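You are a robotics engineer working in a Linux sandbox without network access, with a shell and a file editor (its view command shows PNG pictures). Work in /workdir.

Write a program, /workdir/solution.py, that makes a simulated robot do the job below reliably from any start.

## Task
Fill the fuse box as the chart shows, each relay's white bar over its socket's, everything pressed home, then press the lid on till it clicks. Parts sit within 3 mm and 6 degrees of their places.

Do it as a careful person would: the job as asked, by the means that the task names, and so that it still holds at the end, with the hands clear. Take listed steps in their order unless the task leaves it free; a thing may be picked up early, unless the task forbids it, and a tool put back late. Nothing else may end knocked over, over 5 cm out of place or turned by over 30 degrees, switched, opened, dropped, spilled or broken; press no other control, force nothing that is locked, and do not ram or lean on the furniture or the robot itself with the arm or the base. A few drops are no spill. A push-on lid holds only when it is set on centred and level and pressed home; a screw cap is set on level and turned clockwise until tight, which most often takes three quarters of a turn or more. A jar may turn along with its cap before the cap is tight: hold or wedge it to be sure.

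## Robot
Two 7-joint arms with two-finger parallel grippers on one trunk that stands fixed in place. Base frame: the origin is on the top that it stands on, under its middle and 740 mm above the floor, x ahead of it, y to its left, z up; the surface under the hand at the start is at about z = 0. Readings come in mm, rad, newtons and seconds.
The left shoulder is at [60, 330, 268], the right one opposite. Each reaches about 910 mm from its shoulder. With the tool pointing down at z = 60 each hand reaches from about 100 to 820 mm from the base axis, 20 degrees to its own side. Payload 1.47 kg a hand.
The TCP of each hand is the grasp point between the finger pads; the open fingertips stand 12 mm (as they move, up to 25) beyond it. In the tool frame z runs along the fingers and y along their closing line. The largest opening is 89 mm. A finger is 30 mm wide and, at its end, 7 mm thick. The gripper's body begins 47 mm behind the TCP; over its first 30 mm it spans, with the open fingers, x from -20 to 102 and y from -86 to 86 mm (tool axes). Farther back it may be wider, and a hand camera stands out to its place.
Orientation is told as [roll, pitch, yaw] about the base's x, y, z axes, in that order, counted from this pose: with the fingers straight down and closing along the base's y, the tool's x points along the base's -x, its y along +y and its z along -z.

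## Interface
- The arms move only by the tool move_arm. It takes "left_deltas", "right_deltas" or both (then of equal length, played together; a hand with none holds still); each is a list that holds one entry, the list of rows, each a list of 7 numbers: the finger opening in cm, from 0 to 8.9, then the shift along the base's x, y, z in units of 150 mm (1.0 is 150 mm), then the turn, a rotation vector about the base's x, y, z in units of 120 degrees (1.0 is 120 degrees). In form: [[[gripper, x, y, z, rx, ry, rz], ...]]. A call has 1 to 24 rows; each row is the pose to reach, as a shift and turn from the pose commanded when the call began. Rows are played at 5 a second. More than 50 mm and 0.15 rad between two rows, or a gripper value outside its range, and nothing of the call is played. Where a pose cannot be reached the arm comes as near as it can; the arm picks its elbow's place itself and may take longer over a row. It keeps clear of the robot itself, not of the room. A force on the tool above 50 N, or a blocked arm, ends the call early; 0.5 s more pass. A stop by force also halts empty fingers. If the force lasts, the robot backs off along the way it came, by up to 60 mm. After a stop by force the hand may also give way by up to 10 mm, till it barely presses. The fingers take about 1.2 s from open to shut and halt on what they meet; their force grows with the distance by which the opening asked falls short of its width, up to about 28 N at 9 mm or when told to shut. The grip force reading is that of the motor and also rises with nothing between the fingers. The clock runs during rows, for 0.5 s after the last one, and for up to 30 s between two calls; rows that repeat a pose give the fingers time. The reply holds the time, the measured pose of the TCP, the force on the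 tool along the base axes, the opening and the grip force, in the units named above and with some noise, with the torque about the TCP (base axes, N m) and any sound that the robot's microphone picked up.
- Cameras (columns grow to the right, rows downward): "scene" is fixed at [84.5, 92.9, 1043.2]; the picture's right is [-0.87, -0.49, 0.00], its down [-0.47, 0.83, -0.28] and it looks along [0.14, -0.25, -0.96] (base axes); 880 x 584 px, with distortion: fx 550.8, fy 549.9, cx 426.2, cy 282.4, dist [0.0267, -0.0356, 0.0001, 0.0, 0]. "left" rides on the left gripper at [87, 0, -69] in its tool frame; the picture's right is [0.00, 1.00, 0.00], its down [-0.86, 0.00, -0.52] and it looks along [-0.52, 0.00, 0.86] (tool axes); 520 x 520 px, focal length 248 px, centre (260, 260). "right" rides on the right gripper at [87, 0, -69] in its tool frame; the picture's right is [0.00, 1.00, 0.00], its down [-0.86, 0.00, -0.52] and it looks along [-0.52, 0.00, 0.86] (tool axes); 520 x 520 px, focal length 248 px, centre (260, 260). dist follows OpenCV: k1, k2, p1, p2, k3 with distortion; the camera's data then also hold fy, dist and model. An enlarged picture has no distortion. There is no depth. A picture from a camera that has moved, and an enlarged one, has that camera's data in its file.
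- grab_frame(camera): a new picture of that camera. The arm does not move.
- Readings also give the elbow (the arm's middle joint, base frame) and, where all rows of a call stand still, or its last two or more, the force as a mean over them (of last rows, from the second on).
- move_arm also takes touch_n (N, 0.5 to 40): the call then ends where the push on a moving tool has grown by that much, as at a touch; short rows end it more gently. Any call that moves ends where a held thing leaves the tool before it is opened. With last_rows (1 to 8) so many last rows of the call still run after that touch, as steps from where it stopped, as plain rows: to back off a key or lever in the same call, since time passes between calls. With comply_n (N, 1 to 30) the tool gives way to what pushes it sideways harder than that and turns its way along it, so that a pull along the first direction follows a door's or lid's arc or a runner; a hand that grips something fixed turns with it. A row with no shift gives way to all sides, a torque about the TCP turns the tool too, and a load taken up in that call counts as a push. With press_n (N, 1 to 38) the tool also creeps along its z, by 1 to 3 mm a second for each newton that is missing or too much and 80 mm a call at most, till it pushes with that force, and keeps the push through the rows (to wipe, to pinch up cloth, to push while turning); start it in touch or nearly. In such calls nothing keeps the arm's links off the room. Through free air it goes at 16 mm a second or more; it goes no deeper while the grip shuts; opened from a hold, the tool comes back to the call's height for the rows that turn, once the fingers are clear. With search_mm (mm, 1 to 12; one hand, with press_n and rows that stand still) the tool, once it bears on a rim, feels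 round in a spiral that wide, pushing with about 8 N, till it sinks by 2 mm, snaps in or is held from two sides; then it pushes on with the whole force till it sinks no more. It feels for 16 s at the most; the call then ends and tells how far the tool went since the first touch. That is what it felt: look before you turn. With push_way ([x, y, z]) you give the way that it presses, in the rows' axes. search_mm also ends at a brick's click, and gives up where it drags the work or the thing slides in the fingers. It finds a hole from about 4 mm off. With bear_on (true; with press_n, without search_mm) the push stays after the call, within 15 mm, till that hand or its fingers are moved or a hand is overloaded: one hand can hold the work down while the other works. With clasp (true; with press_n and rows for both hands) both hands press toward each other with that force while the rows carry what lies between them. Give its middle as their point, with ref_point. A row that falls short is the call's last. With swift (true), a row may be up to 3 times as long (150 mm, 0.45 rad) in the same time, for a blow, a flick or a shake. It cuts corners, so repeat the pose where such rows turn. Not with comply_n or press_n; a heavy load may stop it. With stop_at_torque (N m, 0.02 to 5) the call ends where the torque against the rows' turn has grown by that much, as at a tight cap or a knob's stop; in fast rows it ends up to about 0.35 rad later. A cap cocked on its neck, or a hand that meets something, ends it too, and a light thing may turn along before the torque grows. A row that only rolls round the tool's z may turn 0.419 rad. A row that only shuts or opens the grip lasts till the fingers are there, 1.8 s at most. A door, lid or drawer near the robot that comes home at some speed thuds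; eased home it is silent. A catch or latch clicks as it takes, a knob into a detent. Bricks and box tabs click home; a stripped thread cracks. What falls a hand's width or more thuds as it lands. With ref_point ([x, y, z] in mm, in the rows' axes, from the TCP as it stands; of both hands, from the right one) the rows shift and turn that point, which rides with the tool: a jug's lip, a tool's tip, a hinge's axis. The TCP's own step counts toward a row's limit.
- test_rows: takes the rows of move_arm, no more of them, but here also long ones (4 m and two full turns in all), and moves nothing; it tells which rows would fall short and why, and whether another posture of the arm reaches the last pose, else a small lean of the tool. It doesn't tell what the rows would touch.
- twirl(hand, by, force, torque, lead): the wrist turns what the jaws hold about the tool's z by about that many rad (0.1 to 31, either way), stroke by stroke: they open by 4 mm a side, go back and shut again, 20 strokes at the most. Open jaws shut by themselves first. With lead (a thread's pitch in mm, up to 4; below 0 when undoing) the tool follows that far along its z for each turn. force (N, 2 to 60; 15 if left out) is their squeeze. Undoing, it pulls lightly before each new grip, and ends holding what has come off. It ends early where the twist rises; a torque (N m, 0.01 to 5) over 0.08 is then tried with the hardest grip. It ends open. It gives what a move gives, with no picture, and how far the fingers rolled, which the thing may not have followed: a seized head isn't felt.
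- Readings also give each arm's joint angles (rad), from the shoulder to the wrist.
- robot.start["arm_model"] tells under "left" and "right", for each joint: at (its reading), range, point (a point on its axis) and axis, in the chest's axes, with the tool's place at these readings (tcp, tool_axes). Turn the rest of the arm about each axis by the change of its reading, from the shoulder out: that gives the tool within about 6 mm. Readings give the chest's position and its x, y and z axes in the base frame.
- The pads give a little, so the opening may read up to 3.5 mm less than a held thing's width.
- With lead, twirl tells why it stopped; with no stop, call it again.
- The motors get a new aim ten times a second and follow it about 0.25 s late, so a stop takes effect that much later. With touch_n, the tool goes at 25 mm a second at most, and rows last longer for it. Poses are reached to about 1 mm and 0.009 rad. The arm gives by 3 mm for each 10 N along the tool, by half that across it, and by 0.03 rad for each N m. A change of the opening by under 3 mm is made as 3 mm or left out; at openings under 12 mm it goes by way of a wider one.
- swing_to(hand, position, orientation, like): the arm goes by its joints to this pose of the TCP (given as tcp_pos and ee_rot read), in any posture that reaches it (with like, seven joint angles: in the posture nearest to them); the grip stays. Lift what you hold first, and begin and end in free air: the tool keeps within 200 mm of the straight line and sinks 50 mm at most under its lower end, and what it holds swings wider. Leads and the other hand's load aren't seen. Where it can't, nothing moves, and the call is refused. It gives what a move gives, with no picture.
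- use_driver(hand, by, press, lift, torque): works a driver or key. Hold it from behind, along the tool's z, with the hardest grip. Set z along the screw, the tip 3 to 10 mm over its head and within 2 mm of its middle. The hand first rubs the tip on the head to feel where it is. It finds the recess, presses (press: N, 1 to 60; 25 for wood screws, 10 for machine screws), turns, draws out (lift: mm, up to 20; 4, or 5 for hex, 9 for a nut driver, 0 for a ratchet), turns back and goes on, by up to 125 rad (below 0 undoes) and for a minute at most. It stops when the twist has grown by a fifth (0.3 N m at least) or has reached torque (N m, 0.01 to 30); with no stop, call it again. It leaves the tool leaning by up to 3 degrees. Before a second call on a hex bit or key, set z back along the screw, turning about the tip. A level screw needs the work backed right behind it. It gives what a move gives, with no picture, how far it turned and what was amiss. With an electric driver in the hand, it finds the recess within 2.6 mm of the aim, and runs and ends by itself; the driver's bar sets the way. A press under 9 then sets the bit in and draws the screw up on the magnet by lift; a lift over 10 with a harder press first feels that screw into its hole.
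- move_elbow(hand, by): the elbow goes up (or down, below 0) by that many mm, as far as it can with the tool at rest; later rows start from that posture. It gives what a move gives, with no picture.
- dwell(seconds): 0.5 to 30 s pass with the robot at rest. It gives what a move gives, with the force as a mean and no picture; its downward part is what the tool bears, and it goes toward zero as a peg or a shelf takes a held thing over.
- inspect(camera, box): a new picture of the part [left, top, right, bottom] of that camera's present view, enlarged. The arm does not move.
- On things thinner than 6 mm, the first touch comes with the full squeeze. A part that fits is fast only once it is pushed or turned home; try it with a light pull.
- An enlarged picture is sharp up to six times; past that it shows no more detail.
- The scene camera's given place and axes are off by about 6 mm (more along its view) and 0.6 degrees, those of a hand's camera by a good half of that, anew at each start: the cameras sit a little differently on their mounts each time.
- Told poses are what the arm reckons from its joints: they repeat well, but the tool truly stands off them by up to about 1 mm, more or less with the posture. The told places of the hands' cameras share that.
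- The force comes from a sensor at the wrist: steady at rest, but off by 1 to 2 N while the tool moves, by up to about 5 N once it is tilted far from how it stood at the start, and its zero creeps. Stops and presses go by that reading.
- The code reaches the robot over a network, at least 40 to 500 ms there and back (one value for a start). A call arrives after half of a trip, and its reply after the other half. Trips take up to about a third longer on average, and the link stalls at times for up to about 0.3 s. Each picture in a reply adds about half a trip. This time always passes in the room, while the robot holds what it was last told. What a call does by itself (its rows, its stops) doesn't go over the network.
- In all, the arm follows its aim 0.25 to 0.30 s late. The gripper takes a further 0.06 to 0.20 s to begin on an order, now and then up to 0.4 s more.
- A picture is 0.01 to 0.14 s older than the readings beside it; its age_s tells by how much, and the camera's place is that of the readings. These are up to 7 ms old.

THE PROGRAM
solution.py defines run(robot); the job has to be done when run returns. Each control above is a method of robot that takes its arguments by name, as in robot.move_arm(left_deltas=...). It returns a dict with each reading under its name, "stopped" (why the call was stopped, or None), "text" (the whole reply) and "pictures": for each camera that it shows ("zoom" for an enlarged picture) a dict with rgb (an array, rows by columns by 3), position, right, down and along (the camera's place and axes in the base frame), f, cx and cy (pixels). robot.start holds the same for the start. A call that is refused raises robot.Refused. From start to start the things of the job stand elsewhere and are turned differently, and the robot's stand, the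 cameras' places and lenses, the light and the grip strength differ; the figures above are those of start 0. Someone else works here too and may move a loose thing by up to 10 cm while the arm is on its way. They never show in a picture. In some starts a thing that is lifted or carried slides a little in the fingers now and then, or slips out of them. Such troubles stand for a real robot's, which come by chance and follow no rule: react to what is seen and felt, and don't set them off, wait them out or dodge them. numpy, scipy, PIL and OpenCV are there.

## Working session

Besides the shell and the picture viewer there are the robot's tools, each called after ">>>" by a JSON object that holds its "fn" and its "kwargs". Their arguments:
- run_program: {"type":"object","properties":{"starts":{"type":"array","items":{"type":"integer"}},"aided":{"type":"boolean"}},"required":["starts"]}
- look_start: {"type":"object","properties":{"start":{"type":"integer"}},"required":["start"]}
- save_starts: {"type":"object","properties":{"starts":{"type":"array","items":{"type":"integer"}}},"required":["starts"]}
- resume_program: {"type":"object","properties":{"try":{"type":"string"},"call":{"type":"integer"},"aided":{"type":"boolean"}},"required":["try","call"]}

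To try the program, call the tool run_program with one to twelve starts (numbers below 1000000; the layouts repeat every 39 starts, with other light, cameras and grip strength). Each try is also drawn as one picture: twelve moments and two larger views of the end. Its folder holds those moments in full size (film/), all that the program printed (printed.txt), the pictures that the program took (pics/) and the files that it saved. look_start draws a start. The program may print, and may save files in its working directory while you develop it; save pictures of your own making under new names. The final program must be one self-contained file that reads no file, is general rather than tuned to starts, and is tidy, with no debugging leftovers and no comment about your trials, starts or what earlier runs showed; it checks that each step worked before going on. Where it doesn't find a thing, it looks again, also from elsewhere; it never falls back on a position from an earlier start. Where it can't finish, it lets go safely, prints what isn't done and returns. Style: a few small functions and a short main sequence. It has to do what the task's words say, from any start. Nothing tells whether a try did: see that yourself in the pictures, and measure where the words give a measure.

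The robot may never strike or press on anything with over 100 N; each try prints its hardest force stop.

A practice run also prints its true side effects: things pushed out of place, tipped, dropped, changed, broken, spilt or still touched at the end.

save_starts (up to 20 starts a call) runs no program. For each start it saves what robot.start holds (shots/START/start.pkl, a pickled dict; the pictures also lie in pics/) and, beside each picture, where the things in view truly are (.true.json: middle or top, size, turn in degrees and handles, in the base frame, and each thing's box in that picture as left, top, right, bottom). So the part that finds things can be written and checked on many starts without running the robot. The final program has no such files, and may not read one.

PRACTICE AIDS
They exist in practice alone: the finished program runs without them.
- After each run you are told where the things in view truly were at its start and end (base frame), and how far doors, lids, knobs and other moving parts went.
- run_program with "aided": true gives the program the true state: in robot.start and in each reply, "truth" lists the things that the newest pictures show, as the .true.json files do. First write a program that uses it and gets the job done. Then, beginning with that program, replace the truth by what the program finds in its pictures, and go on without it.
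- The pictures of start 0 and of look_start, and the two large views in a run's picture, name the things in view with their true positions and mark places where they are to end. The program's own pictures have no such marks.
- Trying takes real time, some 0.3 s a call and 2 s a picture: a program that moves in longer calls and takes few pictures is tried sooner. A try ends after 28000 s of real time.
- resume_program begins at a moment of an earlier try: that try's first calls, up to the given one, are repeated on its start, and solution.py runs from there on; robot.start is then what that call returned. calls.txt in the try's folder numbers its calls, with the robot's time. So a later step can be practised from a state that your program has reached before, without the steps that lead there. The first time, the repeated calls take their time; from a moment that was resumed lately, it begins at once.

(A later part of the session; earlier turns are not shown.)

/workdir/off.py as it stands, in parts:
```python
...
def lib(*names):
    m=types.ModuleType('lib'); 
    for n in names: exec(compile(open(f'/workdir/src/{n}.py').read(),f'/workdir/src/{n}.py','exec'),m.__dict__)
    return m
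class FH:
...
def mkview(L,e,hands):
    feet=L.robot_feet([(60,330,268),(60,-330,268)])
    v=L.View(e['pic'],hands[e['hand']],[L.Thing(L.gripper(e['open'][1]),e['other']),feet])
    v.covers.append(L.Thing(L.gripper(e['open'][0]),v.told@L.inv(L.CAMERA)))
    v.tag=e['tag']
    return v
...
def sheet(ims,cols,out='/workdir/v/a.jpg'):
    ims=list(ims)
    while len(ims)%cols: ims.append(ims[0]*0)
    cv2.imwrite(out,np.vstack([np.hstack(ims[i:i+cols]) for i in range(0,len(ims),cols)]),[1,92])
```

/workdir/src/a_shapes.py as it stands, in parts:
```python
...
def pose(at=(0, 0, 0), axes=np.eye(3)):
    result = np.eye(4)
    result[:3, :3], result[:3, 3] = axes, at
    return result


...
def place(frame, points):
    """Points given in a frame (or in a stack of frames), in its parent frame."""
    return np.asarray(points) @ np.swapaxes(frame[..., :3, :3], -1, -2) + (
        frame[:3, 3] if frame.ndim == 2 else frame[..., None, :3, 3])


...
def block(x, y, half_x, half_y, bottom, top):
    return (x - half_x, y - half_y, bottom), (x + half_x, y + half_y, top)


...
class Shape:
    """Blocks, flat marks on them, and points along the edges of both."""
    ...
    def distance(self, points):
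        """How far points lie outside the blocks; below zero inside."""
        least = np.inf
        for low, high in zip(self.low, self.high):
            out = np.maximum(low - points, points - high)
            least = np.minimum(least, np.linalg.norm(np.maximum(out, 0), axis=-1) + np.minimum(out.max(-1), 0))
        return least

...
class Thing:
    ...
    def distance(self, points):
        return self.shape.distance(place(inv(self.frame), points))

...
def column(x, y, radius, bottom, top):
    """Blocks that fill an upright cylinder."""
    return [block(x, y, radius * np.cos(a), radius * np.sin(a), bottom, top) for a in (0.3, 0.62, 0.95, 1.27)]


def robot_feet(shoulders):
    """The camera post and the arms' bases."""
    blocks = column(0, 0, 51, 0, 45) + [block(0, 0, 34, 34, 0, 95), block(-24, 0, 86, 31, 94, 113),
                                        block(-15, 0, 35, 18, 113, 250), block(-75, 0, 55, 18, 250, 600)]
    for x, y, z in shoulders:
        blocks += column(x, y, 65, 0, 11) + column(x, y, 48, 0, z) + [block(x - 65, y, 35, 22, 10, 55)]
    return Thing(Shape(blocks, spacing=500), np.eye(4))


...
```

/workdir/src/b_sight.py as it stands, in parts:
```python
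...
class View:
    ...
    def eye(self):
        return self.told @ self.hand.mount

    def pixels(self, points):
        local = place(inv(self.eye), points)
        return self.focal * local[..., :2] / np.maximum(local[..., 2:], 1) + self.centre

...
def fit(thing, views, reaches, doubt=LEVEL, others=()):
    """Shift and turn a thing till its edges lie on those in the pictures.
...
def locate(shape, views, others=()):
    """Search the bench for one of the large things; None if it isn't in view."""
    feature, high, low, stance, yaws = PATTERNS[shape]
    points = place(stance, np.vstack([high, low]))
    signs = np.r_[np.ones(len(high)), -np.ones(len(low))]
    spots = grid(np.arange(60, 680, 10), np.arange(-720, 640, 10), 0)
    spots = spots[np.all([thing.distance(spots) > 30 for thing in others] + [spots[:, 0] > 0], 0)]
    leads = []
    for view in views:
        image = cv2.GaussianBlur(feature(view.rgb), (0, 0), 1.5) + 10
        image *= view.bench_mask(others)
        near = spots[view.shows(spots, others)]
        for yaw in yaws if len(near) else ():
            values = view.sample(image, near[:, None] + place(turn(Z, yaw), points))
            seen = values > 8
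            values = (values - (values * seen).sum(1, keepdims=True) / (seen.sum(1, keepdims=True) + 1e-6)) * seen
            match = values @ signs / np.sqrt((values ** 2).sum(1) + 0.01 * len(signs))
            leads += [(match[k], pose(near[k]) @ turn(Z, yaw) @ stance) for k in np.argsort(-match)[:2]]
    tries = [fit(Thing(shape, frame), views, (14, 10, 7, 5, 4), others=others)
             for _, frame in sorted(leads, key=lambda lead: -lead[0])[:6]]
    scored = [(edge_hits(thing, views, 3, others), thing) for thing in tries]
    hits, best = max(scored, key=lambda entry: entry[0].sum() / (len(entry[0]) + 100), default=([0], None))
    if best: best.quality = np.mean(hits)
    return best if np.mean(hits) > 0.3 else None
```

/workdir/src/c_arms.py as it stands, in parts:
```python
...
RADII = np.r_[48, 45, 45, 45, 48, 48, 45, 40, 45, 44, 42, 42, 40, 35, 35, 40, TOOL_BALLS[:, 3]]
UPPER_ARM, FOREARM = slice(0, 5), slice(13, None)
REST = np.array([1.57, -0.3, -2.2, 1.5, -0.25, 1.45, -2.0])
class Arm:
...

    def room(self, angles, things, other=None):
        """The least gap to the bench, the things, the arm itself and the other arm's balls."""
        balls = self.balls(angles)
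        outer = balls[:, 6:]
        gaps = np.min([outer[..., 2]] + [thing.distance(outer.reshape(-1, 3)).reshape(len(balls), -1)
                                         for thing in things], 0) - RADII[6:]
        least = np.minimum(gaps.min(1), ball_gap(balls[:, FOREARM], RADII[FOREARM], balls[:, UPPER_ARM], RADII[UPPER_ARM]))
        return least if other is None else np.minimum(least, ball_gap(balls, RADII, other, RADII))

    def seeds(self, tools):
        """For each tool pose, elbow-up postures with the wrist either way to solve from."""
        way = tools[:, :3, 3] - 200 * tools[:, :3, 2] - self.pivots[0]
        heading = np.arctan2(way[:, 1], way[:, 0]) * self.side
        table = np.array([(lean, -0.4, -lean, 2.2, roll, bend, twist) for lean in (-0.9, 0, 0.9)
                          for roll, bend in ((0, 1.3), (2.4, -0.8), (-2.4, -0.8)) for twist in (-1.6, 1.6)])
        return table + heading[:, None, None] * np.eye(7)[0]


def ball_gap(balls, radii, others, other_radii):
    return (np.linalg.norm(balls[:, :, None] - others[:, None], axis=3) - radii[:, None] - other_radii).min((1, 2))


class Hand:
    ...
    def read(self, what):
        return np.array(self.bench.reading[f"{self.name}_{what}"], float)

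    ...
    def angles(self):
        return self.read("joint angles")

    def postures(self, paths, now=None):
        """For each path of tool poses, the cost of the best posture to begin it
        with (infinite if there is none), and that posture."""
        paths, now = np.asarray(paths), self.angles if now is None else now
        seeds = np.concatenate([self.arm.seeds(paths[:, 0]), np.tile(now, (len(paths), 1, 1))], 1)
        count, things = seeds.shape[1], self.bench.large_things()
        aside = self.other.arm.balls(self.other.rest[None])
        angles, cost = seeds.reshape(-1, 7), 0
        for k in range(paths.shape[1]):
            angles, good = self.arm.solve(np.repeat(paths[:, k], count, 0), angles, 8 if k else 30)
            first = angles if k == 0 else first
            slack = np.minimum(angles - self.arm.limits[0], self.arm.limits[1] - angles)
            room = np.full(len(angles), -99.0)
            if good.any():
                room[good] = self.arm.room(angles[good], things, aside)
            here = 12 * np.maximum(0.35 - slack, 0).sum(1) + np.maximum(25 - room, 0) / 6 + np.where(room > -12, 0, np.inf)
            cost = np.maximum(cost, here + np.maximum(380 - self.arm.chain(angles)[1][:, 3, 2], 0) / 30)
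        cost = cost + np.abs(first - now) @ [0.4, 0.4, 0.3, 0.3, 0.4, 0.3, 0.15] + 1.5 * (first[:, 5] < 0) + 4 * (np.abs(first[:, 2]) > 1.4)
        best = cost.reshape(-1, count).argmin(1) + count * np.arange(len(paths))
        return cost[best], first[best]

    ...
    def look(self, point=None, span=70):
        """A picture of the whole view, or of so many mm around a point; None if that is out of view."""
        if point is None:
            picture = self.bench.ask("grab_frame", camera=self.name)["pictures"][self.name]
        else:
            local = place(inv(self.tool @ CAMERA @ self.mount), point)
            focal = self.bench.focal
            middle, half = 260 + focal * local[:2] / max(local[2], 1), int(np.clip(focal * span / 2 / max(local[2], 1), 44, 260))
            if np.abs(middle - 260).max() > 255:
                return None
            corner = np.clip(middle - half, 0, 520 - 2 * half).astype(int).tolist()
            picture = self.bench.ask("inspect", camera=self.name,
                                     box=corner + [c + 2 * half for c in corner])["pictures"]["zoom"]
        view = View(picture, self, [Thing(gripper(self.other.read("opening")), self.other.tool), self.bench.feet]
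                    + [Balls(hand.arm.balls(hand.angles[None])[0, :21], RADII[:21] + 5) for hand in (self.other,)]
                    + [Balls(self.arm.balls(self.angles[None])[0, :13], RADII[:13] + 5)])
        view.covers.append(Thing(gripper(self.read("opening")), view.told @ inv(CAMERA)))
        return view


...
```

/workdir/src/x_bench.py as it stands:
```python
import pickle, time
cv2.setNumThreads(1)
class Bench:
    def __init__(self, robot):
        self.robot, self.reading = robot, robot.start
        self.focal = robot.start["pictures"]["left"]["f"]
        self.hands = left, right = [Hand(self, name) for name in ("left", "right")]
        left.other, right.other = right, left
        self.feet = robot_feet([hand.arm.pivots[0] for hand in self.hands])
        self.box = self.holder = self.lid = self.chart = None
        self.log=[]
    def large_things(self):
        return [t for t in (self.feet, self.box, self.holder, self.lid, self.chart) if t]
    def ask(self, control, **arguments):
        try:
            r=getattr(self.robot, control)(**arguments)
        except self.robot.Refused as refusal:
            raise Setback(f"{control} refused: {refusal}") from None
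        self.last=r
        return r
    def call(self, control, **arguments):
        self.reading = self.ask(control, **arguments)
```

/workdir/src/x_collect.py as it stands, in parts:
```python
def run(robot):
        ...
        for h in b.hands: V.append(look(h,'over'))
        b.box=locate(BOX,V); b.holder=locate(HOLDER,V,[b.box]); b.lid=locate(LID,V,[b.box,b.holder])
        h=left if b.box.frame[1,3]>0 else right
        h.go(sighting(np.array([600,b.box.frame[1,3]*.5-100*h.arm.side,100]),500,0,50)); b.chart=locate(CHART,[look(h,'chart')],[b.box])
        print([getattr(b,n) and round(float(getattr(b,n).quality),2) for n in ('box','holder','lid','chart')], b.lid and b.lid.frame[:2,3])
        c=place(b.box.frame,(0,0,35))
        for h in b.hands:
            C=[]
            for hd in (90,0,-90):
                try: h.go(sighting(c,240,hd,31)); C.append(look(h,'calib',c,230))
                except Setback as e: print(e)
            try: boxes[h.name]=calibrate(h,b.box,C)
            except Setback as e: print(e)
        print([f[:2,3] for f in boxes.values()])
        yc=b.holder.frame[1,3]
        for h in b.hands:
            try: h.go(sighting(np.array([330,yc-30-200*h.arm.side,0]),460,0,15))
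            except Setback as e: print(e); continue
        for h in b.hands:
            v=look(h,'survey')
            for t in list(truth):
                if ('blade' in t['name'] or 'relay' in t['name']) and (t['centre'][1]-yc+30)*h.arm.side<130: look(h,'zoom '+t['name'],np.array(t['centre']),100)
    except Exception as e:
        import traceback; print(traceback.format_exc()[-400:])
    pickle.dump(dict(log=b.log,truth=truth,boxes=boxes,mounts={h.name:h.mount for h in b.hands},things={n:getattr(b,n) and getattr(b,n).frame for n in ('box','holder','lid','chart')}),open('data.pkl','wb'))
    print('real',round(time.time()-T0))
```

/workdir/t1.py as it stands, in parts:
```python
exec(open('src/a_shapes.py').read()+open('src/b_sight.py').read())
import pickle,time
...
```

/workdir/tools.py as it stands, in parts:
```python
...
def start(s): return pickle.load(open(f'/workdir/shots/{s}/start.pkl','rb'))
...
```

```bash
cd /workdir
python3 - <<'EOF'
s=open('src/a_shapes.py').read()
s=s.replace('''blocks += column(x, y, 65, 0, 11) + column(x, y, 48, 0, z) + [block(x - 65, y, 35, 22, 10, 55)]''',
'''blocks += column(x, y, 65, 0, 11) + column(x, y, 48, 0, z) + column(x, y, 48 + berth, 55, z - 40)
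        blocks += [block(x - 65, y, 35, 22, 10, 55)]''')
s=s.replace('''def robot_feet(shoulders):
    """The camera post and the arms' bases."""''','''def robot_feet(shoulders, berth):
    """The camera post and the arms' bases, these with a berth around them."""''')
open('src/a_shapes.py','w').write(s)

s=open('src/c_arms.py').read()
a=s.index('    def room('); b=s.index('    def seeds(')
s=s[:a]+'''    def room(self, angles, things, other, margins=0):
        """The least room to spare from the bench, the things, the arm itself and the other arm's balls."""
        balls = self.balls(angles)
        gaps = np.min([balls[..., 2]] + [thing.distance(balls.reshape(-1, 3)).reshape(len(balls), -1)
                                         for thing in things], 0) - RADII - margins
        own = ball_gap(balls[:, FOREARM], RADII[FOREARM], balls[:, UPPER_ARM], RADII[UPPER_ARM])
        return np.min([gaps[:, 6:].min(1), own - 5, ball_gap(balls, RADII, other, RADII) - 25], 0)

'''+s[b:]
s=s.replace('''UPPER_ARM, FOREARM =''','''MARGINS = np.r_[np.full(19, 12), np.full(7, -14), np.full(4, -60)]
UPPER_ARM, FOREARM =''')
s=s.replace("room[good] = self.arm.room(angles[good], things, aside)","room[good] = self.arm.room(angles[good], things, aside, MARGINS)")
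s=s.replace("np.maximum(25 - room, 0) / 6 + np.where(room > -12, 0, np.inf)","np.maximum(25 - room, 0) / 6 + np.where(room > 0, 0, np.inf)")
s=s.replace("self.bench.feet]","self.bench.seen_feet]")
open('src/c_arms.py','w').write(s)

s=open('src/x_bench.py').read()
s=s.replace("self.feet = robot_feet([hand.arm.pivots[0] for hand in self.hands])","self.feet, self.seen_feet = (robot_feet([hand.arm.pivots[0] for hand in self.hands], berth) for berth in (25, 0))")
s=s.replace("self.box = self.holder = self.lid = self.chart = None","self.box = self.holder = self.lid = None; self.chart=Thing(Shape([block(700,0,200,900,0,270)],spacing=900),np.eye(4))")
open('src/x_bench.py','w').write(s)
s=open('off.py').read()
s=s.replace("(60,-330,268)])","(60,-330,268)],0)")
open('off.py','w').write(s)

s=open('src/b_sight.py').read()
s=s.replace('''    tries = [fit(Thing(shape, frame), views, (14, 10, 7, 5, 4), others=others)
             for _, frame in sorted(leads, key=lambda lead: -lead[0])[:6]]
''','''    starts = [pose(shift) @ frame for _, frame in sorted(leads, key=lambda lead: -lead[0])[:3]
              for shift in place(frame - pose(frame[:3, 3], np.zeros((3, 3))), [0 * X, 25 * X, -25 * X]) * (1, 1, 0)]
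    tries = [fit(Thing(shape, frame), views, (18, 13, 9, 6, 4), others=others) for frame in starts]
''')
s=s.replace("for shift in place(frame - pose(frame[:3, 3], np.zeros((3, 3))), [0 * X, 25 * X, -25 * X]) * (1, 1, 0)]","for shift in np.outer((0, 28, -28), frame[:3, 0] * (1, 1, 0))]")
open('src/b_sight.py','w').write(s)
EOF
cat > t9.py <<'EOF'
from off import *
L=lib('a_shapes','b_sight')
for f in sorted(glob.glob(sys.argv[1])):
    d=pickle.load(open(f,'rb'))
    if not d['log']: continue
    H={n:FH(n) for n in ('left','right')}
    V=[mkview(L,e,H) for e in d['log'][:3]]
    t=time.time(); box=L.locate(L.BOX,V[:2]); hol=L.locate(L.HOLDER,V[:2],[box]); lid=L.locate(L.LID,V[:2],[box,hol]); ch=L.locate(L.CHART,V[2:],[box])
    T={t['name']:t for t in d['truth']}
    print(f[5:-9],[x and round(float(x.quality),2) for x in (box,hol,lid,ch)],'box',d['boxes'] and (box.frame-d['boxes']['left'])[:2,3],'lid',lid and 'fuse box lid' in T and lid.frame[:2,3]-T['fuse box lid']['centre'][:2],round(time.time()-t,1))
EOF
python3 t9.py 'runs/008*/data.pkl'
```

```text
008_start1 [0.82, 0.9, 0.74, 0.73] box [ 3.71 -1.38] lid [3.24 0.63] 7.2
008_start2 [0.83, 0.85, 0.88, 0.82] box [ 1.18 -3.95] lid [ 4.13 -2.47] 7.2
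008_start4 [0.77, 0.74, 0.85, 0.64] box [1.22 0.78] lid [ 0.63 -5.44] 7.0
008_start5 [0.77, 0.8, 0.84, 0.82] box [-1.03  1.37] lid [-1.65  0.74] 7.1
008_start6 [0.77, 0.69, 0.82, 0.7] box [-2.81  1.18] lid [-5.17  5.44] 6.8
008_start7 [0.78, 0.76, 0.91, 0.74] box [ 1.18 -1.95] lid [-1.14 -3.89] 6.7
```

```bash
cd /workdir && python3 - <<'EOF'
s=open('src/x_collect.py').read()
s=s.replace("for hd in (90,0,-90):\n","for hd in (90,-90,0,180):\n                if len(C)==2: break\n")
s=s.replace("<130: look(h,","<260: look(h,")
s=s.replace("            v=look(h,'survey')\n","            v=look(h,'survey'); look(h,'cable',place(b.box.frame,(100,-50,10)),100)\n")
s=s.replace("print(traceback.format_exc()[-400:])","print(traceback.format_exc()[-150:])")
open('src/x_collect.py','w').write(s)
EOF
cat src/a_shapes.py src/b_sight.py src/c_arms.py src/x_bench.py src/x_collect.py > solution.py
```

```text
(no output)
```

>>> {"fn": "run_program", "kwargs": {"starts": [0,3,6,11,19,25,29,30,33,37], "aided": true}}

```text
start 0: the program ran to its end; ended at 3 s after 2 calls; force stops 0; side effects: none; picture: runs/011_start0/film.png
truly, at the start (base frame, mm): yellow blade fuse middle [177.0, -285.0, 4.0], turned 180.0 degrees; red blade fuse middle [37.0, 176.0, 4.0], turned -69.0 degrees; green blade fuse middle [294.0, -102.0, 5.0], turned -119.0 degrees; blue blade fuse middle [406.0, -48.0, 4.0], turned 124.0 degrees; orange blade fuse middle [169.0, -321.0, 4.0], turned 4.0 degrees; green blade fuse middle [63.0, -196.0, 4.0], turned 41.0 degrees; white blade fuse middle [440.0, 71.0, 4.0], turned 102.0 degrees; lamp relay middle [85.0, 47.0, 19.0], turned -91.0 degrees; flasher relay middle [184.0, -32.0, 19.0], turned 118.0 degrees; lamp relay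 middle [389.0, -182.0, 19.0], turned 73.0 degrees; horn relay middle [454.0, -45.0, 19.0], turned -89.0 degrees; fuse box lid middle [174.0, -462.0, 39.0], turned 179.0 degrees; fuse chart middle [639.0, -270.0, 133.0], turned -99.0 degrees; black wire spool middle [715.0, 90.0, 35.0], turned 90.0 degrees; insulating tape middle [710.0, -600.0, 10.0], turned -90.0 degrees
truly, at the end (base frame, mm): yellow blade fuse middle [177.0, -285.0, 4.0], turned 180.0 degrees; red blade fuse middle [37.0, 176.0, 4.0], turned -69.0 degrees; green blade fuse middle [294.0, -102.0, 5.0], turned -119.0 degrees; blue blade fuse middle [406.0, -48.0, 4.0], turned 124.0 degrees; orange blade fuse middle [169.0, -321.0, 4.0], turned 4.0 degrees; green blade fuse middle [63.0, -196.0, 4.0], turned 41.0 degrees; white blade fuse middle [440.0, 71.0, 4.0], turned 102.0 degrees; lamp relay middle [85.0, 47.0, 19.0], turned -91.0 degrees; flasher relay middle [184.0, -32.0, 19.0], turned 118.0 degrees; lamp relay middle [389.0, -182.0, 19.0], turned 73.0 degrees; horn relay middle [454.0, -45.0, 19.0], turned -89.0 degrees; fuse box lid middle [174.0, -462.0, 39.0], turned 179.0 degrees; fuse chart middle [639.0, -270.0, 133.0], turned -99.0 degrees
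e Setback(f"the {self.name} arm has no clear way to {tool[:3, 3].round()}")
<run_path>.Setback: the right arm has no clear way to [ 290. -260.  373.]

real 3

start 3: the program ran to its end; ended at 3 s after 2 calls; force stops 0; side effects: none; picture: runs/011_start3/film.png
truly, at the start (base frame, mm): yellow blade fuse middle [464.0, -154.0, 4.0], turned 139.0 degrees; red blade fuse middle [371.0, 10.0, 4.0], turned -149.0 degrees; green blade fuse middle [36.0, 102.0, 4.0], turned -22.0 degrees; blue blade fuse middle [168.0, 196.0, 4.0], turned -155.0 degrees; orange blade fuse middle [353.0, -84.0, 4.0], turned -77.0 degrees; green blade fuse middle [464.0, 151.0, 4.0], turned -3.0 degrees; white blade fuse middle [122.0, -58.0, 4.0], turned -179.0 degrees; lamp relay middle [176.0, 257.0, 19.0], turned -25.0 degrees; flasher relay middle [352.0, 70.0, 19.0], turned 134.0 degrees; lamp relay middle [355.0, 255.0, 19.0], turned 176.0 degrees; horn relay middle [393.0, -90.0, 14.0], turned -72.0 degrees; fuse box lid middle [248.0, -385.0, 39.0], turned -9.0 degrees; fuse chart middle [623.0, -180.0, 133.0], turned -91.0 degrees; insulating tape middle [710.0, -500.0, 10.0], turned -90.0 degrees; black wire spool middle [715.0, 190.0, 35.0], turned 90.0 degrees; yellow wire spool middle [735.0, 300.0, 35.0], turned 90.0 degrees
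truly, at the end (base frame, mm): yellow blade fuse middle [464.0, -154.0, 4.0], turned 139.0 degrees; red blade fuse middle [371.0, 10.0, 4.0], turned -149.0 degrees; green blade fuse middle [36.0, 102.0, 4.0], turned -22.0 degrees; blue blade fuse middle [168.0, 196.0, 4.0], turned -155.0 degrees; orange blade fuse middle [353.0, -84.0, 4.0], turned -77.0 degrees; green blade fuse middle [464.0, 151.0, 4.0], turned -3.0 degrees; white blade fuse middle [122.0, -58.0, 4.0], turned -179.0 degrees; lamp relay middle [176.0, 257.0, 19.0], turned -25.0 degrees; flasher relay middle [352.0, 70.0, 19.0], turned 134.0 degrees; lamp relay middle [355.0, 255.0, 19.0], turned 176.0 degrees; horn relay middle [393.0, -90.0, 14.0], turned -72.0 degrees; fuse box lid middle [248.0, -385.0, 39.0], turned -9.0 degrees; fuse chart middle [623.0, -180.0, 133.0], turned -91.0 degrees; insulating tape middle [710.0, -500.0, 10.0], turned -90.0 degrees
e Setback(f"the {self.name} arm has no clear way to {tool[:3, 3].round()}")
<run_path>.Setback: the right arm has no clear way to [ 290. -260.  373.]

real 2

start 6: the program ran to its end; ended at 62 s after 43 calls; force stops 0; side effects: none; picture: runs/011_start6/film.png
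truly, at the start (base frame, mm): yellow blade fuse middle [443.0, -89.0, 4.0], turned -60.0 degrees; red blade fuse middle [229.0, 237.0, 4.0], turned -177.0 degrees; green blade fuse middle [108.0, -29.0, 4.0], turned 100.0 degrees; blue blade fuse middle [51.0, 63.0, 4.0], turned 18.0 degrees; orange blade fuse middle [414.0, 3.0, 4.0], turned -33.0 degrees; green blade fuse middle [204.0, -282.0, 20.0], turned 1.0 degrees; white blade fuse middle [358.0, 98.0, 4.0], turned -134.0 degrees; lamp relay middle [160.0, -144.0, 19.0], turned -90.0 degrees; flasher relay middle [153.0, -276.0, 19.0], turned -83.0 degrees; lamp relay middle [436.0, -165.0, 19.0], turned 27.0 degrees; horn relay middle [357.0, -24.0, 19.0], turned 75.0 degrees; fuse box lid middle [213.0, -569.0, 39.0], turned 22.0 degrees; fuse chart middle [642.0, -227.0, 133.0], turned -90.0 degrees; black wire spool middle [715.0, 90.0, 35.0], turned 90.0 degrees
truly, at the end (base frame, mm): yellow blade fuse middle [443.0, -89.0, 4.0], turned -60.0 degrees; red blade fuse middle [229.0, 237.0, 4.0], turned -177.0 degrees; green blade fuse middle [108.0, -29.0, 4.0], turned 100.0 degrees; blue blade fuse middle [51.0, 63.0, 4.0], turned 18.0 degrees; orange blade fuse middle [414.0, 3.0, 4.0], turned -33.0 degrees; green blade fuse middle [204.0, -282.0, 20.0], turned 1.0 degrees; white blade fuse middle [358.0, 98.0, 4.0], turned -134.0 degrees; lamp relay middle [160.0, -144.0, 19.0], turned -90.0 degrees; flasher relay middle [153.0, -276.0, 19.0], turned -83.0 degrees; lamp relay middle [436.0, -165.0, 19.0], turned 27.0 degrees; horn relay middle [357.0, -24.0, 19.0], turned 75.0 degrees; fuse box lid middle [213.0, -569.0, 39.0], turned 22.0 degrees
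[0.77, 0.72, 0.83, 0.72] [ 208.1 -563.5]
[array([ 272.3, -239. ]), array([ 272.2, -240. ])]
real 78

start 11: the program ran to its end; ended at 72 s after 42 calls; force stops 0; side effects: none; picture: runs/011_start11/film.png
truly, at the start (base frame, mm): yellow blade fuse middle [399.0, -75.0, 4.0], turned -107.0 degrees; red blade fuse middle [112.0, -188.0, 4.0], turned 80.0 degrees; green blade fuse middle [495.0, 90.0, 4.0], turned 142.0 degrees; blue blade fuse middle [172.0, 65.0, 4.0], turned 75.0 degrees; orange blade fuse middle [65.0, -94.0, 4.0], turned -22.0 degrees; green blade fuse middle [309.0, -67.0, 4.0], turned 6.0 degrees; white blade fuse middle [274.0, 85.0, 24.0], turned -19.0 degrees; lamp relay middle [422.0, 33.0, 19.0], turned -4.0 degrees; flasher relay middle [77.0, 75.0, 19.0], turned -51.0 degrees; lamp relay middle [423.0, -268.0, 14.0], turned 81.0 degrees; horn relay middle [247.0, -56.0, 19.0], turned 152.0 degrees; fuse box lid middle [327.0, -472.0, 39.0], turned 127.0 degrees; fuse chart middle [581.0, -212.0, 133.0], turned -83.0 degrees; black wire spool middle [715.0, 140.0, 35.0], turned 90.0 degrees
truly, at the end (base frame, mm): yellow blade fuse middle [399.0, -75.0, 4.0], turned -107.0 degrees; red blade fuse middle [112.0, -188.0, 4.0], turned 80.0 degrees; green blade fuse middle [495.0, 90.0, 4.0], turned 142.0 degrees; blue blade fuse middle [172.0, 65.0, 4.0], turned 75.0 degrees; orange blade fuse middle [65.0, -94.0, 4.0], turned -22.0 degrees; green blade fuse middle [309.0, -67.0, 4.0], turned 6.0 degrees; white blade fuse middle [274.0, 85.0, 24.0], turned -19.0 degrees; lamp relay middle [422.0, 33.0, 19.0], turned -4.0 degrees; flasher relay middle [77.0, 75.0, 19.0], turned -51.0 degrees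; lamp relay middle [423.0, -268.0, 14.0], turned 81.0 degrees; horn relay middle [247.0, -56.0, 19.0], turned 152.0 degrees; fuse box lid middle [327.0, -472.0, 39.0], turned 127.0 degrees; fuse chart middle [581.0, -212.0, 133.0], turned -83.0 degrees
[0.76, 0.67, 0.95, 0.76] [ 329.9 -472.4]
[array([ 271.7, -189.7]), array([ 272.1, -189.8])]
real 85

start 19: the program ran to its end; ended at 54 s after 44 calls; force stops 0; side effects: none; picture: runs/011_start19/film.png
truly, at the start (base frame, mm): yellow blade fuse middle [398.0, -161.0, 4.0], turned -25.0 degrees; red blade fuse middle [463.0, 211.0, 4.0], turned 66.0 degrees; green blade fuse middle [180.0, -7.0, 4.0], turned 101.0 degrees; blue blade fuse middle [63.0, 103.0, 4.0], turned -56.0 degrees; orange blade fuse middle [93.0, -45.0, 4.0], turned -29.0 degrees; green blade fuse middle [168.0, 140.0, 4.0], turned 115.0 degrees; white blade fuse middle [455.0, 146.0, 4.0], turned -176.0 degrees; lamp relay middle [135.0, 261.0, 19.0], turned 120.0 degrees; flasher relay middle [124.0, 45.0, 19.0], turned -159.0 degrees; lamp relay middle [383.0, -60.0, 19.0], turned 69.0 degrees; horn relay middle [278.0, -3.0, 16.0], turned 90.0 degrees; fuse box lid middle [268.0, -504.0, 39.0], turned 126.0 degrees; fuse chart middle [574.0, -212.0, 133.0], turned -84.0 degrees; black wire spool middle [715.0, 190.0, 35.0], turned 90.0 degrees; yellow wire spool middle [735.0, 300.0, 35.0], turned 90.0 degrees; red wire spool middle [720.0, 410.0, 35.0], turned 90.0 degrees
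truly, at the end (base frame, mm): yellow blade fuse middle [398.0, -161.0, 4.0], turned -25.0 degrees; red blade fuse middle [463.0, 211.0, 4.0], turned 66.0 degrees; green blade fuse middle [180.0, -7.0, 4.0], turned 101.0 degrees; blue blade fuse middle [63.0, 103.0, 4.0], turned -56.0 degrees; orange blade fuse middle [93.0, -45.0, 4.0], turned -29.0 degrees; green blade fuse middle [168.0, 140.0, 4.0], turned 115.0 degrees; white blade fuse middle [455.0, 146.0, 4.0], turned -176.0 degrees; lamp relay middle [135.0, 261.0, 19.0], turned 120.0 degrees; flasher relay middle [124.0, 45.0, 19.0], turned -159.0 degrees; lamp relay middle [383.0, -60.0, 19.0], turned 69.0 degrees; horn relay middle [278.0, -3.0, 16.0], turned 90.0 degrees; fuse box lid middle [268.0, -504.0, 39.0], turned 126.0 degrees; fuse chart middle [574.0, -212.0, 133.0], turned -84.0 degrees
[0.78, 0.83, 0.82, 0.8] [ 267.8 -503.5]
[array([ 272.8, -140.9]), array([ 272.2, -140.2])]
real 73

start 25: the program ran to its end; ended at 48 s after 45 calls; force stops 0; side effects: none; picture: runs/011_start25/film.png
truly, at the start (base frame, mm): yellow blade fuse middle [102.0, -143.0, 4.0], turned 119.0 degrees; red blade fuse middle [135.0, -139.0, 4.0], turned -166.0 degrees; green blade fuse middle [12.0, 136.0, 4.0], turned 156.0 degrees; blue blade fuse middle [331.0, -140.0, 4.0], turned 24.0 degrees; orange blade fuse middle [335.0, 115.0, 4.0], turned -40.0 degrees; green blade fuse middle [197.0, 150.0, 25.0], turned -90.0 degrees; white blade fuse middle [117.0, 136.0, 4.0], turned -54.0 degrees; lamp relay middle [328.0, -50.0, 19.0], turned -126.0 degrees; flasher relay middle [86.0, -72.0, 19.0], turned -134.0 degrees; lamp relay middle [337.0, 39.0, 19.0], turned -27.0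 degrees; horn relay middle [64.0, 157.0, 19.0], turned 123.0 degrees; fuse box lid middle [128.0, -502.0, 39.0], turned 8.0 degrees; fuse chart middle [540.0, -177.0, 133.0], turned -106.0 degrees; black wire spool middle [665.0, 140.0, 35.0], turned 90.0 degrees; yellow wire spool middle [685.0, 250.0, 35.0], turned 90.0 degrees; red wire spool middle [670.0, 360.0, 35.0], turned 90.0 degrees
truly, at the end (base frame, mm): yellow blade fuse middle [102.0, -143.0, 4.0], turned 119.0 degrees; red blade fuse middle [135.0, -139.0, 4.0], turned -166.0 degrees; green blade fuse middle [12.0, 136.0, 4.0], turned 156.0 degrees; blue blade fuse middle [331.0, -140.0, 4.0], turned 24.0 degrees; orange blade fuse middle [335.0, 115.0, 4.0], turned -40.0 degrees; green blade fuse middle [197.0, 150.0, 25.0], turned -90.0 degrees; white blade fuse middle [117.0, 136.0, 4.0], turned -54.0 degrees; lamp relay middle [328.0, -50.0, 19.0], turned -126.0 degrees; flasher relay middle [86.0, -72.0, 19.0], turned -134.0 degrees; lamp relay middle [337.0, 39.0, 19.0], turned -27.0 degrees; horn relay middle [64.0, 157.0, 19.0], turned 123.0 degrees; fuse box lid middle [128.0, -502.0, 39.0], turned 8.0 degrees; fuse chart middle [540.0, -177.0, 133.0], turned -106.0 degrees
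[0.85, 0.9, 0.81, 0.81] [ 126.6 -498.3]
[array([ 222.2, -189.4]), array([ 221.9, -190.2])]
real 68

start 29: the program ran to its end; ended at 54 s after 43 calls; force stops 0; side effects: none; picture: runs/011_start29/film.png
truly, at the start (base frame, mm): yellow blade fuse middle [367.0, -163.0, 4.0], turned -93.0 degrees; red blade fuse middle [411.0, 195.0, 4.0], turned 172.0 degrees; green blade fuse middle [383.0, 12.0, 4.0], turned 56.0 degrees; blue blade fuse middle [111.0, -177.0, 4.0], turned -139.0 degrees; orange blade fuse middle [159.0, 82.0, 4.0], turned -8.0 degrees; green blade fuse middle [469.0, 88.0, 4.0], turned 156.0 degrees; lamp relay middle [163.0, -29.0, 14.0], turned 168.0 degrees; flasher relay middle [121.0, 180.0, 19.0], turned 141.0 degrees; lamp relay middle [298.0, -6.0, 19.0], turned -73.0 degrees; horn relay middle [412.0, -51.0, 19.0], turned 147.0 degrees; fuse box lid middle [286.0, -400.0, 39.0], turned -70.0 degrees; fuse chart middle [573.0, -211.0, 133.0], turned -76.0 degrees
truly, at the end (base frame, mm): yellow blade fuse middle [367.0, -163.0, 4.0], turned -93.0 degrees; red blade fuse middle [411.0, 195.0, 4.0], turned 172.0 degrees; green blade fuse middle [383.0, 12.0, 4.0], turned 56.0 degrees; blue blade fuse middle [111.0, -177.0, 4.0], turned -139.0 degrees; orange blade fuse middle [159.0, 82.0, 4.0], turned -8.0 degrees; green blade fuse middle [469.0, 88.0, 4.0], turned 156.0 degrees; white blade fuse middle [63.0, -70.0, 4.0], turned 11.0 degrees; lamp relay middle [163.0, -29.0, 14.0], turned 168.0 degrees; flasher relay middle [121.0, 180.0, 19.0], turned 141.0 degrees; lamp relay middle [298.0, -6.0, 19.0], turned -73.0 degrees; horn relay middle [412.0, -51.0, 19.0], turned 147.0 degrees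; fuse box lid middle [286.0, -400.0, 39.0], turned -70.0 degrees; fuse chart middle [573.0, -211.0, 133.0], turned -76.0 degrees
[0.78, 0.83, 0.91, 0.82] [ 285.  -401.3]
[array([ 271.8, -140.6]), array([ 272.1, -140.3])]
real 71

start 30: the program ran to its end; ended at 68 s after 42 calls; force stops 0; side effects: none; picture: runs/011_start30/film.png
truly, at the start (base frame, mm): yellow blade fuse middle [448.0, -233.0, 4.0], turned -158.0 degrees; red blade fuse middle [325.0, 137.0, 25.0], turned 90.0 degrees; green blade fuse middle [295.0, -66.0, 5.0], turned 177.0 degrees; blue blade fuse middle [388.0, 120.0, 4.0], turned -142.0 degrees; orange blade fuse middle [295.0, 238.0, 4.0], turned 114.0 degrees; green blade fuse middle [397.0, -36.0, 4.0], turned -18.0 degrees; white blade fuse middle [136.0, -185.0, 4.0], turned 169.0 degrees; lamp relay middle [406.0, -171.0, 19.0], turned 90.0 degrees; flasher relay middle [90.0, 213.0, 19.0], turned 142.0 degrees; lamp relay middle [148.0, -81.0, 19.0], turned -136.0 degrees; horn relay middle [446.0, -106.0, 19.0], turned -18.0 degrees; fuse box lid middle [232.0, -520.0, 39.0], turned 149.0 degrees; fuse chart middle [640.0, -176.0, 133.0], turned -80.0 degrees; black wire spool middle [715.0, 140.0, 35.0], turned 90.0 degrees
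truly, at the end (base frame, mm): yellow blade fuse middle [448.0, -233.0, 4.0], turned -158.0 degrees; red blade fuse middle [325.0, 137.0, 25.0], turned 90.0 degrees; green blade fuse middle [295.0, -66.0, 5.0], turned 177.0 degrees; blue blade fuse middle [388.0, 120.0, 4.0], turned -142.0 degrees; orange blade fuse middle [295.0, 238.0, 4.0], turned 114.0 degrees; green blade fuse middle [397.0, -36.0, 4.0], turned -18.0 degrees; white blade fuse middle [136.0, -185.0, 4.0], turned 169.0 degrees; lamp relay middle [406.0, -171.0, 19.0], turned 90.0 degrees; flasher relay middle [90.0, 213.0, 19.0], turned 142.0 degrees; lamp relay middle [148.0, -81.0, 19.0], turned -136.0 degrees; horn relay middle [446.0, -106.0, 19.0], turned -18.0 degrees; fuse box lid middle [232.0, -520.0, 39.0], turned 149.0 degrees; fuse chart middle [640.0, -176.0, 133.0], turned -80.0 degrees
[0.73, 0.77, 0.83, 0.8] [ 235.6 -518. ]
[array([ 272.5, -190. ]), array([ 271.9, -190.4])]
real 79

start 33: the program ran to its end; ended at 70 s after 42 calls; force stops 0; side effects: none; picture: runs/011_start33/film.png
truly, at the start (base frame, mm): yellow blade fuse middle [382.0, 129.0, 4.0], turned 118.0 degrees; red blade fuse middle [386.0, 226.0, 4.0], turned -153.0 degrees; green blade fuse middle [143.0, 427.0, 4.0], turned -157.0 degrees; blue blade fuse middle [28.0, 130.0, 4.0], turned 77.0 degrees; orange blade fuse middle [103.0, 418.0, 4.0], turned -21.0 degrees; green blade fuse middle [266.0, 475.0, 4.0], turned 56.0 degrees; white blade fuse middle [152.0, 242.0, 4.0], turned 179.0 degrees; lamp relay middle [136.0, 141.0, 19.0], turned -13.0 degrees; flasher relay middle [118.0, 477.0, 19.0], turned 45.0 degrees; lamp relay middle [121.0, 13.0, 19.0], turned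 102.0 degrees; horn relay middle [347.0, 418.0, 19.0], turned 127.0 degrees; fuse box lid middle [301.0, -211.0, 39.0], turned 145.0 degrees; fuse chart middle [540.0, 162.0, 133.0], turned -87.0 degrees
truly, at the end (base frame, mm): yellow blade fuse middle [382.0, 129.0, 4.0], turned 118.0 degrees; red blade fuse middle [386.0, 226.0, 4.0], turned -153.0 degrees; green blade fuse middle [143.0, 427.0, 4.0], turned -157.0 degrees; blue blade fuse middle [28.0, 130.0, 4.0], turned 77.0 degrees; orange blade fuse middle [103.0, 418.0, 4.0], turned -21.0 degrees; green blade fuse middle [266.0, 475.0, 4.0], turned 56.0 degrees; white blade fuse middle [152.0, 242.0, 4.0], turned 179.0 degrees; lamp relay middle [136.0, 141.0, 19.0], turned -13.0 degrees; flasher relay middle [118.0, 477.0, 19.0], turned 45.0 degrees; lamp relay middle [121.0, 13.0, 19.0], turned 102.0 degrees; horn relay middle [347.0, 418.0, 19.0], turned 127.0 degrees; fuse box lid middle [301.0, -211.0, 39.0], turned 145.0 degrees; fuse chart middle [540.0, 162.0, 133.0], turned -87.0 degrees
[0.73, 0.93, 0.64, 0.85] [ 304.2 -212.5]
[array([272.5,  60.2]), array([271.8,  60.2])]
real 79

start 37: the program ran to its end; ended at 61 s after 42 calls; force stops 0; side effects: none; picture: runs/011_start37/film.png
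truly, at the start (base frame, mm): yellow blade fuse middle [134.0, -211.0, 4.0], turned -93.0 degrees; red blade fuse middle [192.0, -247.0, 4.0], turned -99.0 degrees; green blade fuse middle [419.0, -10.0, 4.0], turned 121.0 degrees; blue blade fuse middle [370.0, -64.0, 4.0], turned 159.0 degrees; orange blade fuse middle [105.0, -31.0, 4.0], turned -169.0 degrees; green blade fuse middle [245.0, -102.0, 5.0], turned -15.0 degrees; white blade fuse middle [116.0, 54.0, 4.0], turned 58.0 degrees; lamp relay middle [382.0, -199.0, 14.0], turned -82.0 degrees; flasher relay middle [72.0, -162.0, 19.0], turned -55.0 degrees; lamp relay middle [212.0, 177.0, 19.0], turned 132.0 degrees; horn relay middle [373.0, -278.0, 19.0], turned 0.0 degrees; fuse box lid middle [203.0, -477.0, 39.0], turned -177.0 degrees; fuse chart middle [636.0, -323.0, 133.0], turned -100.0 degrees; black wire spool middle [715.0, 90.0, 35.0], turned 90.0 degrees; yellow wire spool middle [735.0, 200.0, 35.0], turned 90.0 degrees; red wire spool middle [720.0, 310.0, 35.0], turned 90.0 degrees
truly, at the end (base frame, mm): yellow blade fuse middle [134.0, -211.0, 4.0], turned -93.0 degrees; red blade fuse middle [192.0, -247.0, 4.0], turned -99.0 degrees; green blade fuse middle [419.0, -10.0, 4.0], turned 121.0 degrees; blue blade fuse middle [370.0, -64.0, 4.0], turned 159.0 degrees; orange blade fuse middle [105.0, -31.0, 4.0], turned -169.0 degrees; green blade fuse middle [245.0, -102.0, 5.0], turned -15.0 degrees; white blade fuse middle [116.0, 54.0, 4.0], turned 58.0 degrees; lamp relay middle [382.0, -199.0, 14.0], turned -82.0 degrees; flasher relay middle [72.0, -162.0, 19.0], turned -55.0 degrees; lamp relay middle [212.0, 177.0, 19.0], turned 132.0 degrees; horn relay middle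 [373.0, -278.0, 19.0], turned 0.0 degrees; fuse box lid middle [203.0, -477.0, 39.0], turned -177.0 degrees
[0.72, 0.84, 0.83, 0.8] [ 208.1 -469.5]
[array([ 273. , -239.6]), array([ 272.7, -239.9])]
real 72
```

```bash
cd /workdir && cat > t10.py <<'EOF'
from off import *
want={6:['green'],11:['white','green','lamp'],19:['horn'],25:['green'],29:['horn','white','lamp'],30:['red','green'],37:['lamp','green'],33:['white']}
pos={(6,'green'):(204,-282),(11,'white'):(274,85),(11,'green'):(309,-67),(11,'lamp'):(423,-268),(25,'green'):(197,150),(29,'lamp'):(163,-29),(30,'green'):(295,-66),(37,'lamp'):(382,-199),(37,'green'):(245,-102)}
L=lib('a_shapes','b_sight'); ims=[]
for s,names in want.items():
    d=pickle.load(open(f'runs/011_start{s}/data.pkl','rb'))
    H={n:FH(n) for n in ('left','right')}
    for n in names:
        T=[t for t in d['truth'] if t['name'].startswith(n) and ('fuse' in t['name'] or 'relay' in t['name'])]
        t=min(T,key=lambda t:np.linalg.norm(np.subtract(t['centre'][:2],pos.get((s,n),(0,0)))))
        for e in d['log']:
            if e['tag']=='zoom '+t['name']:
                v=mkview(L,e,H); px=v.pixels(np.array(t['centre']))
                if np.abs(px-260).max()<60:
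                    x,y=px.astype(int); im=e['pic']['rgb'][y-130:y+130,x-130:x+130,::-1].copy(); cv2.putText(im,f"{s} {n}",(4,14),0,0.5,(0,255,255),1); ims.append(im)
sheet(ims,7); print(d['truth'][0])
EOF
python3 t10.py
```

```text
{'name': 'yellow blade fuse', 'centre': [382.0, 129.0, 4.0], 'size': [9.0, 29.0, 34.0], 'yaw': 118.0, 'tilt': 87, 'foot_top_z': [-1.0, 9.0]}
```

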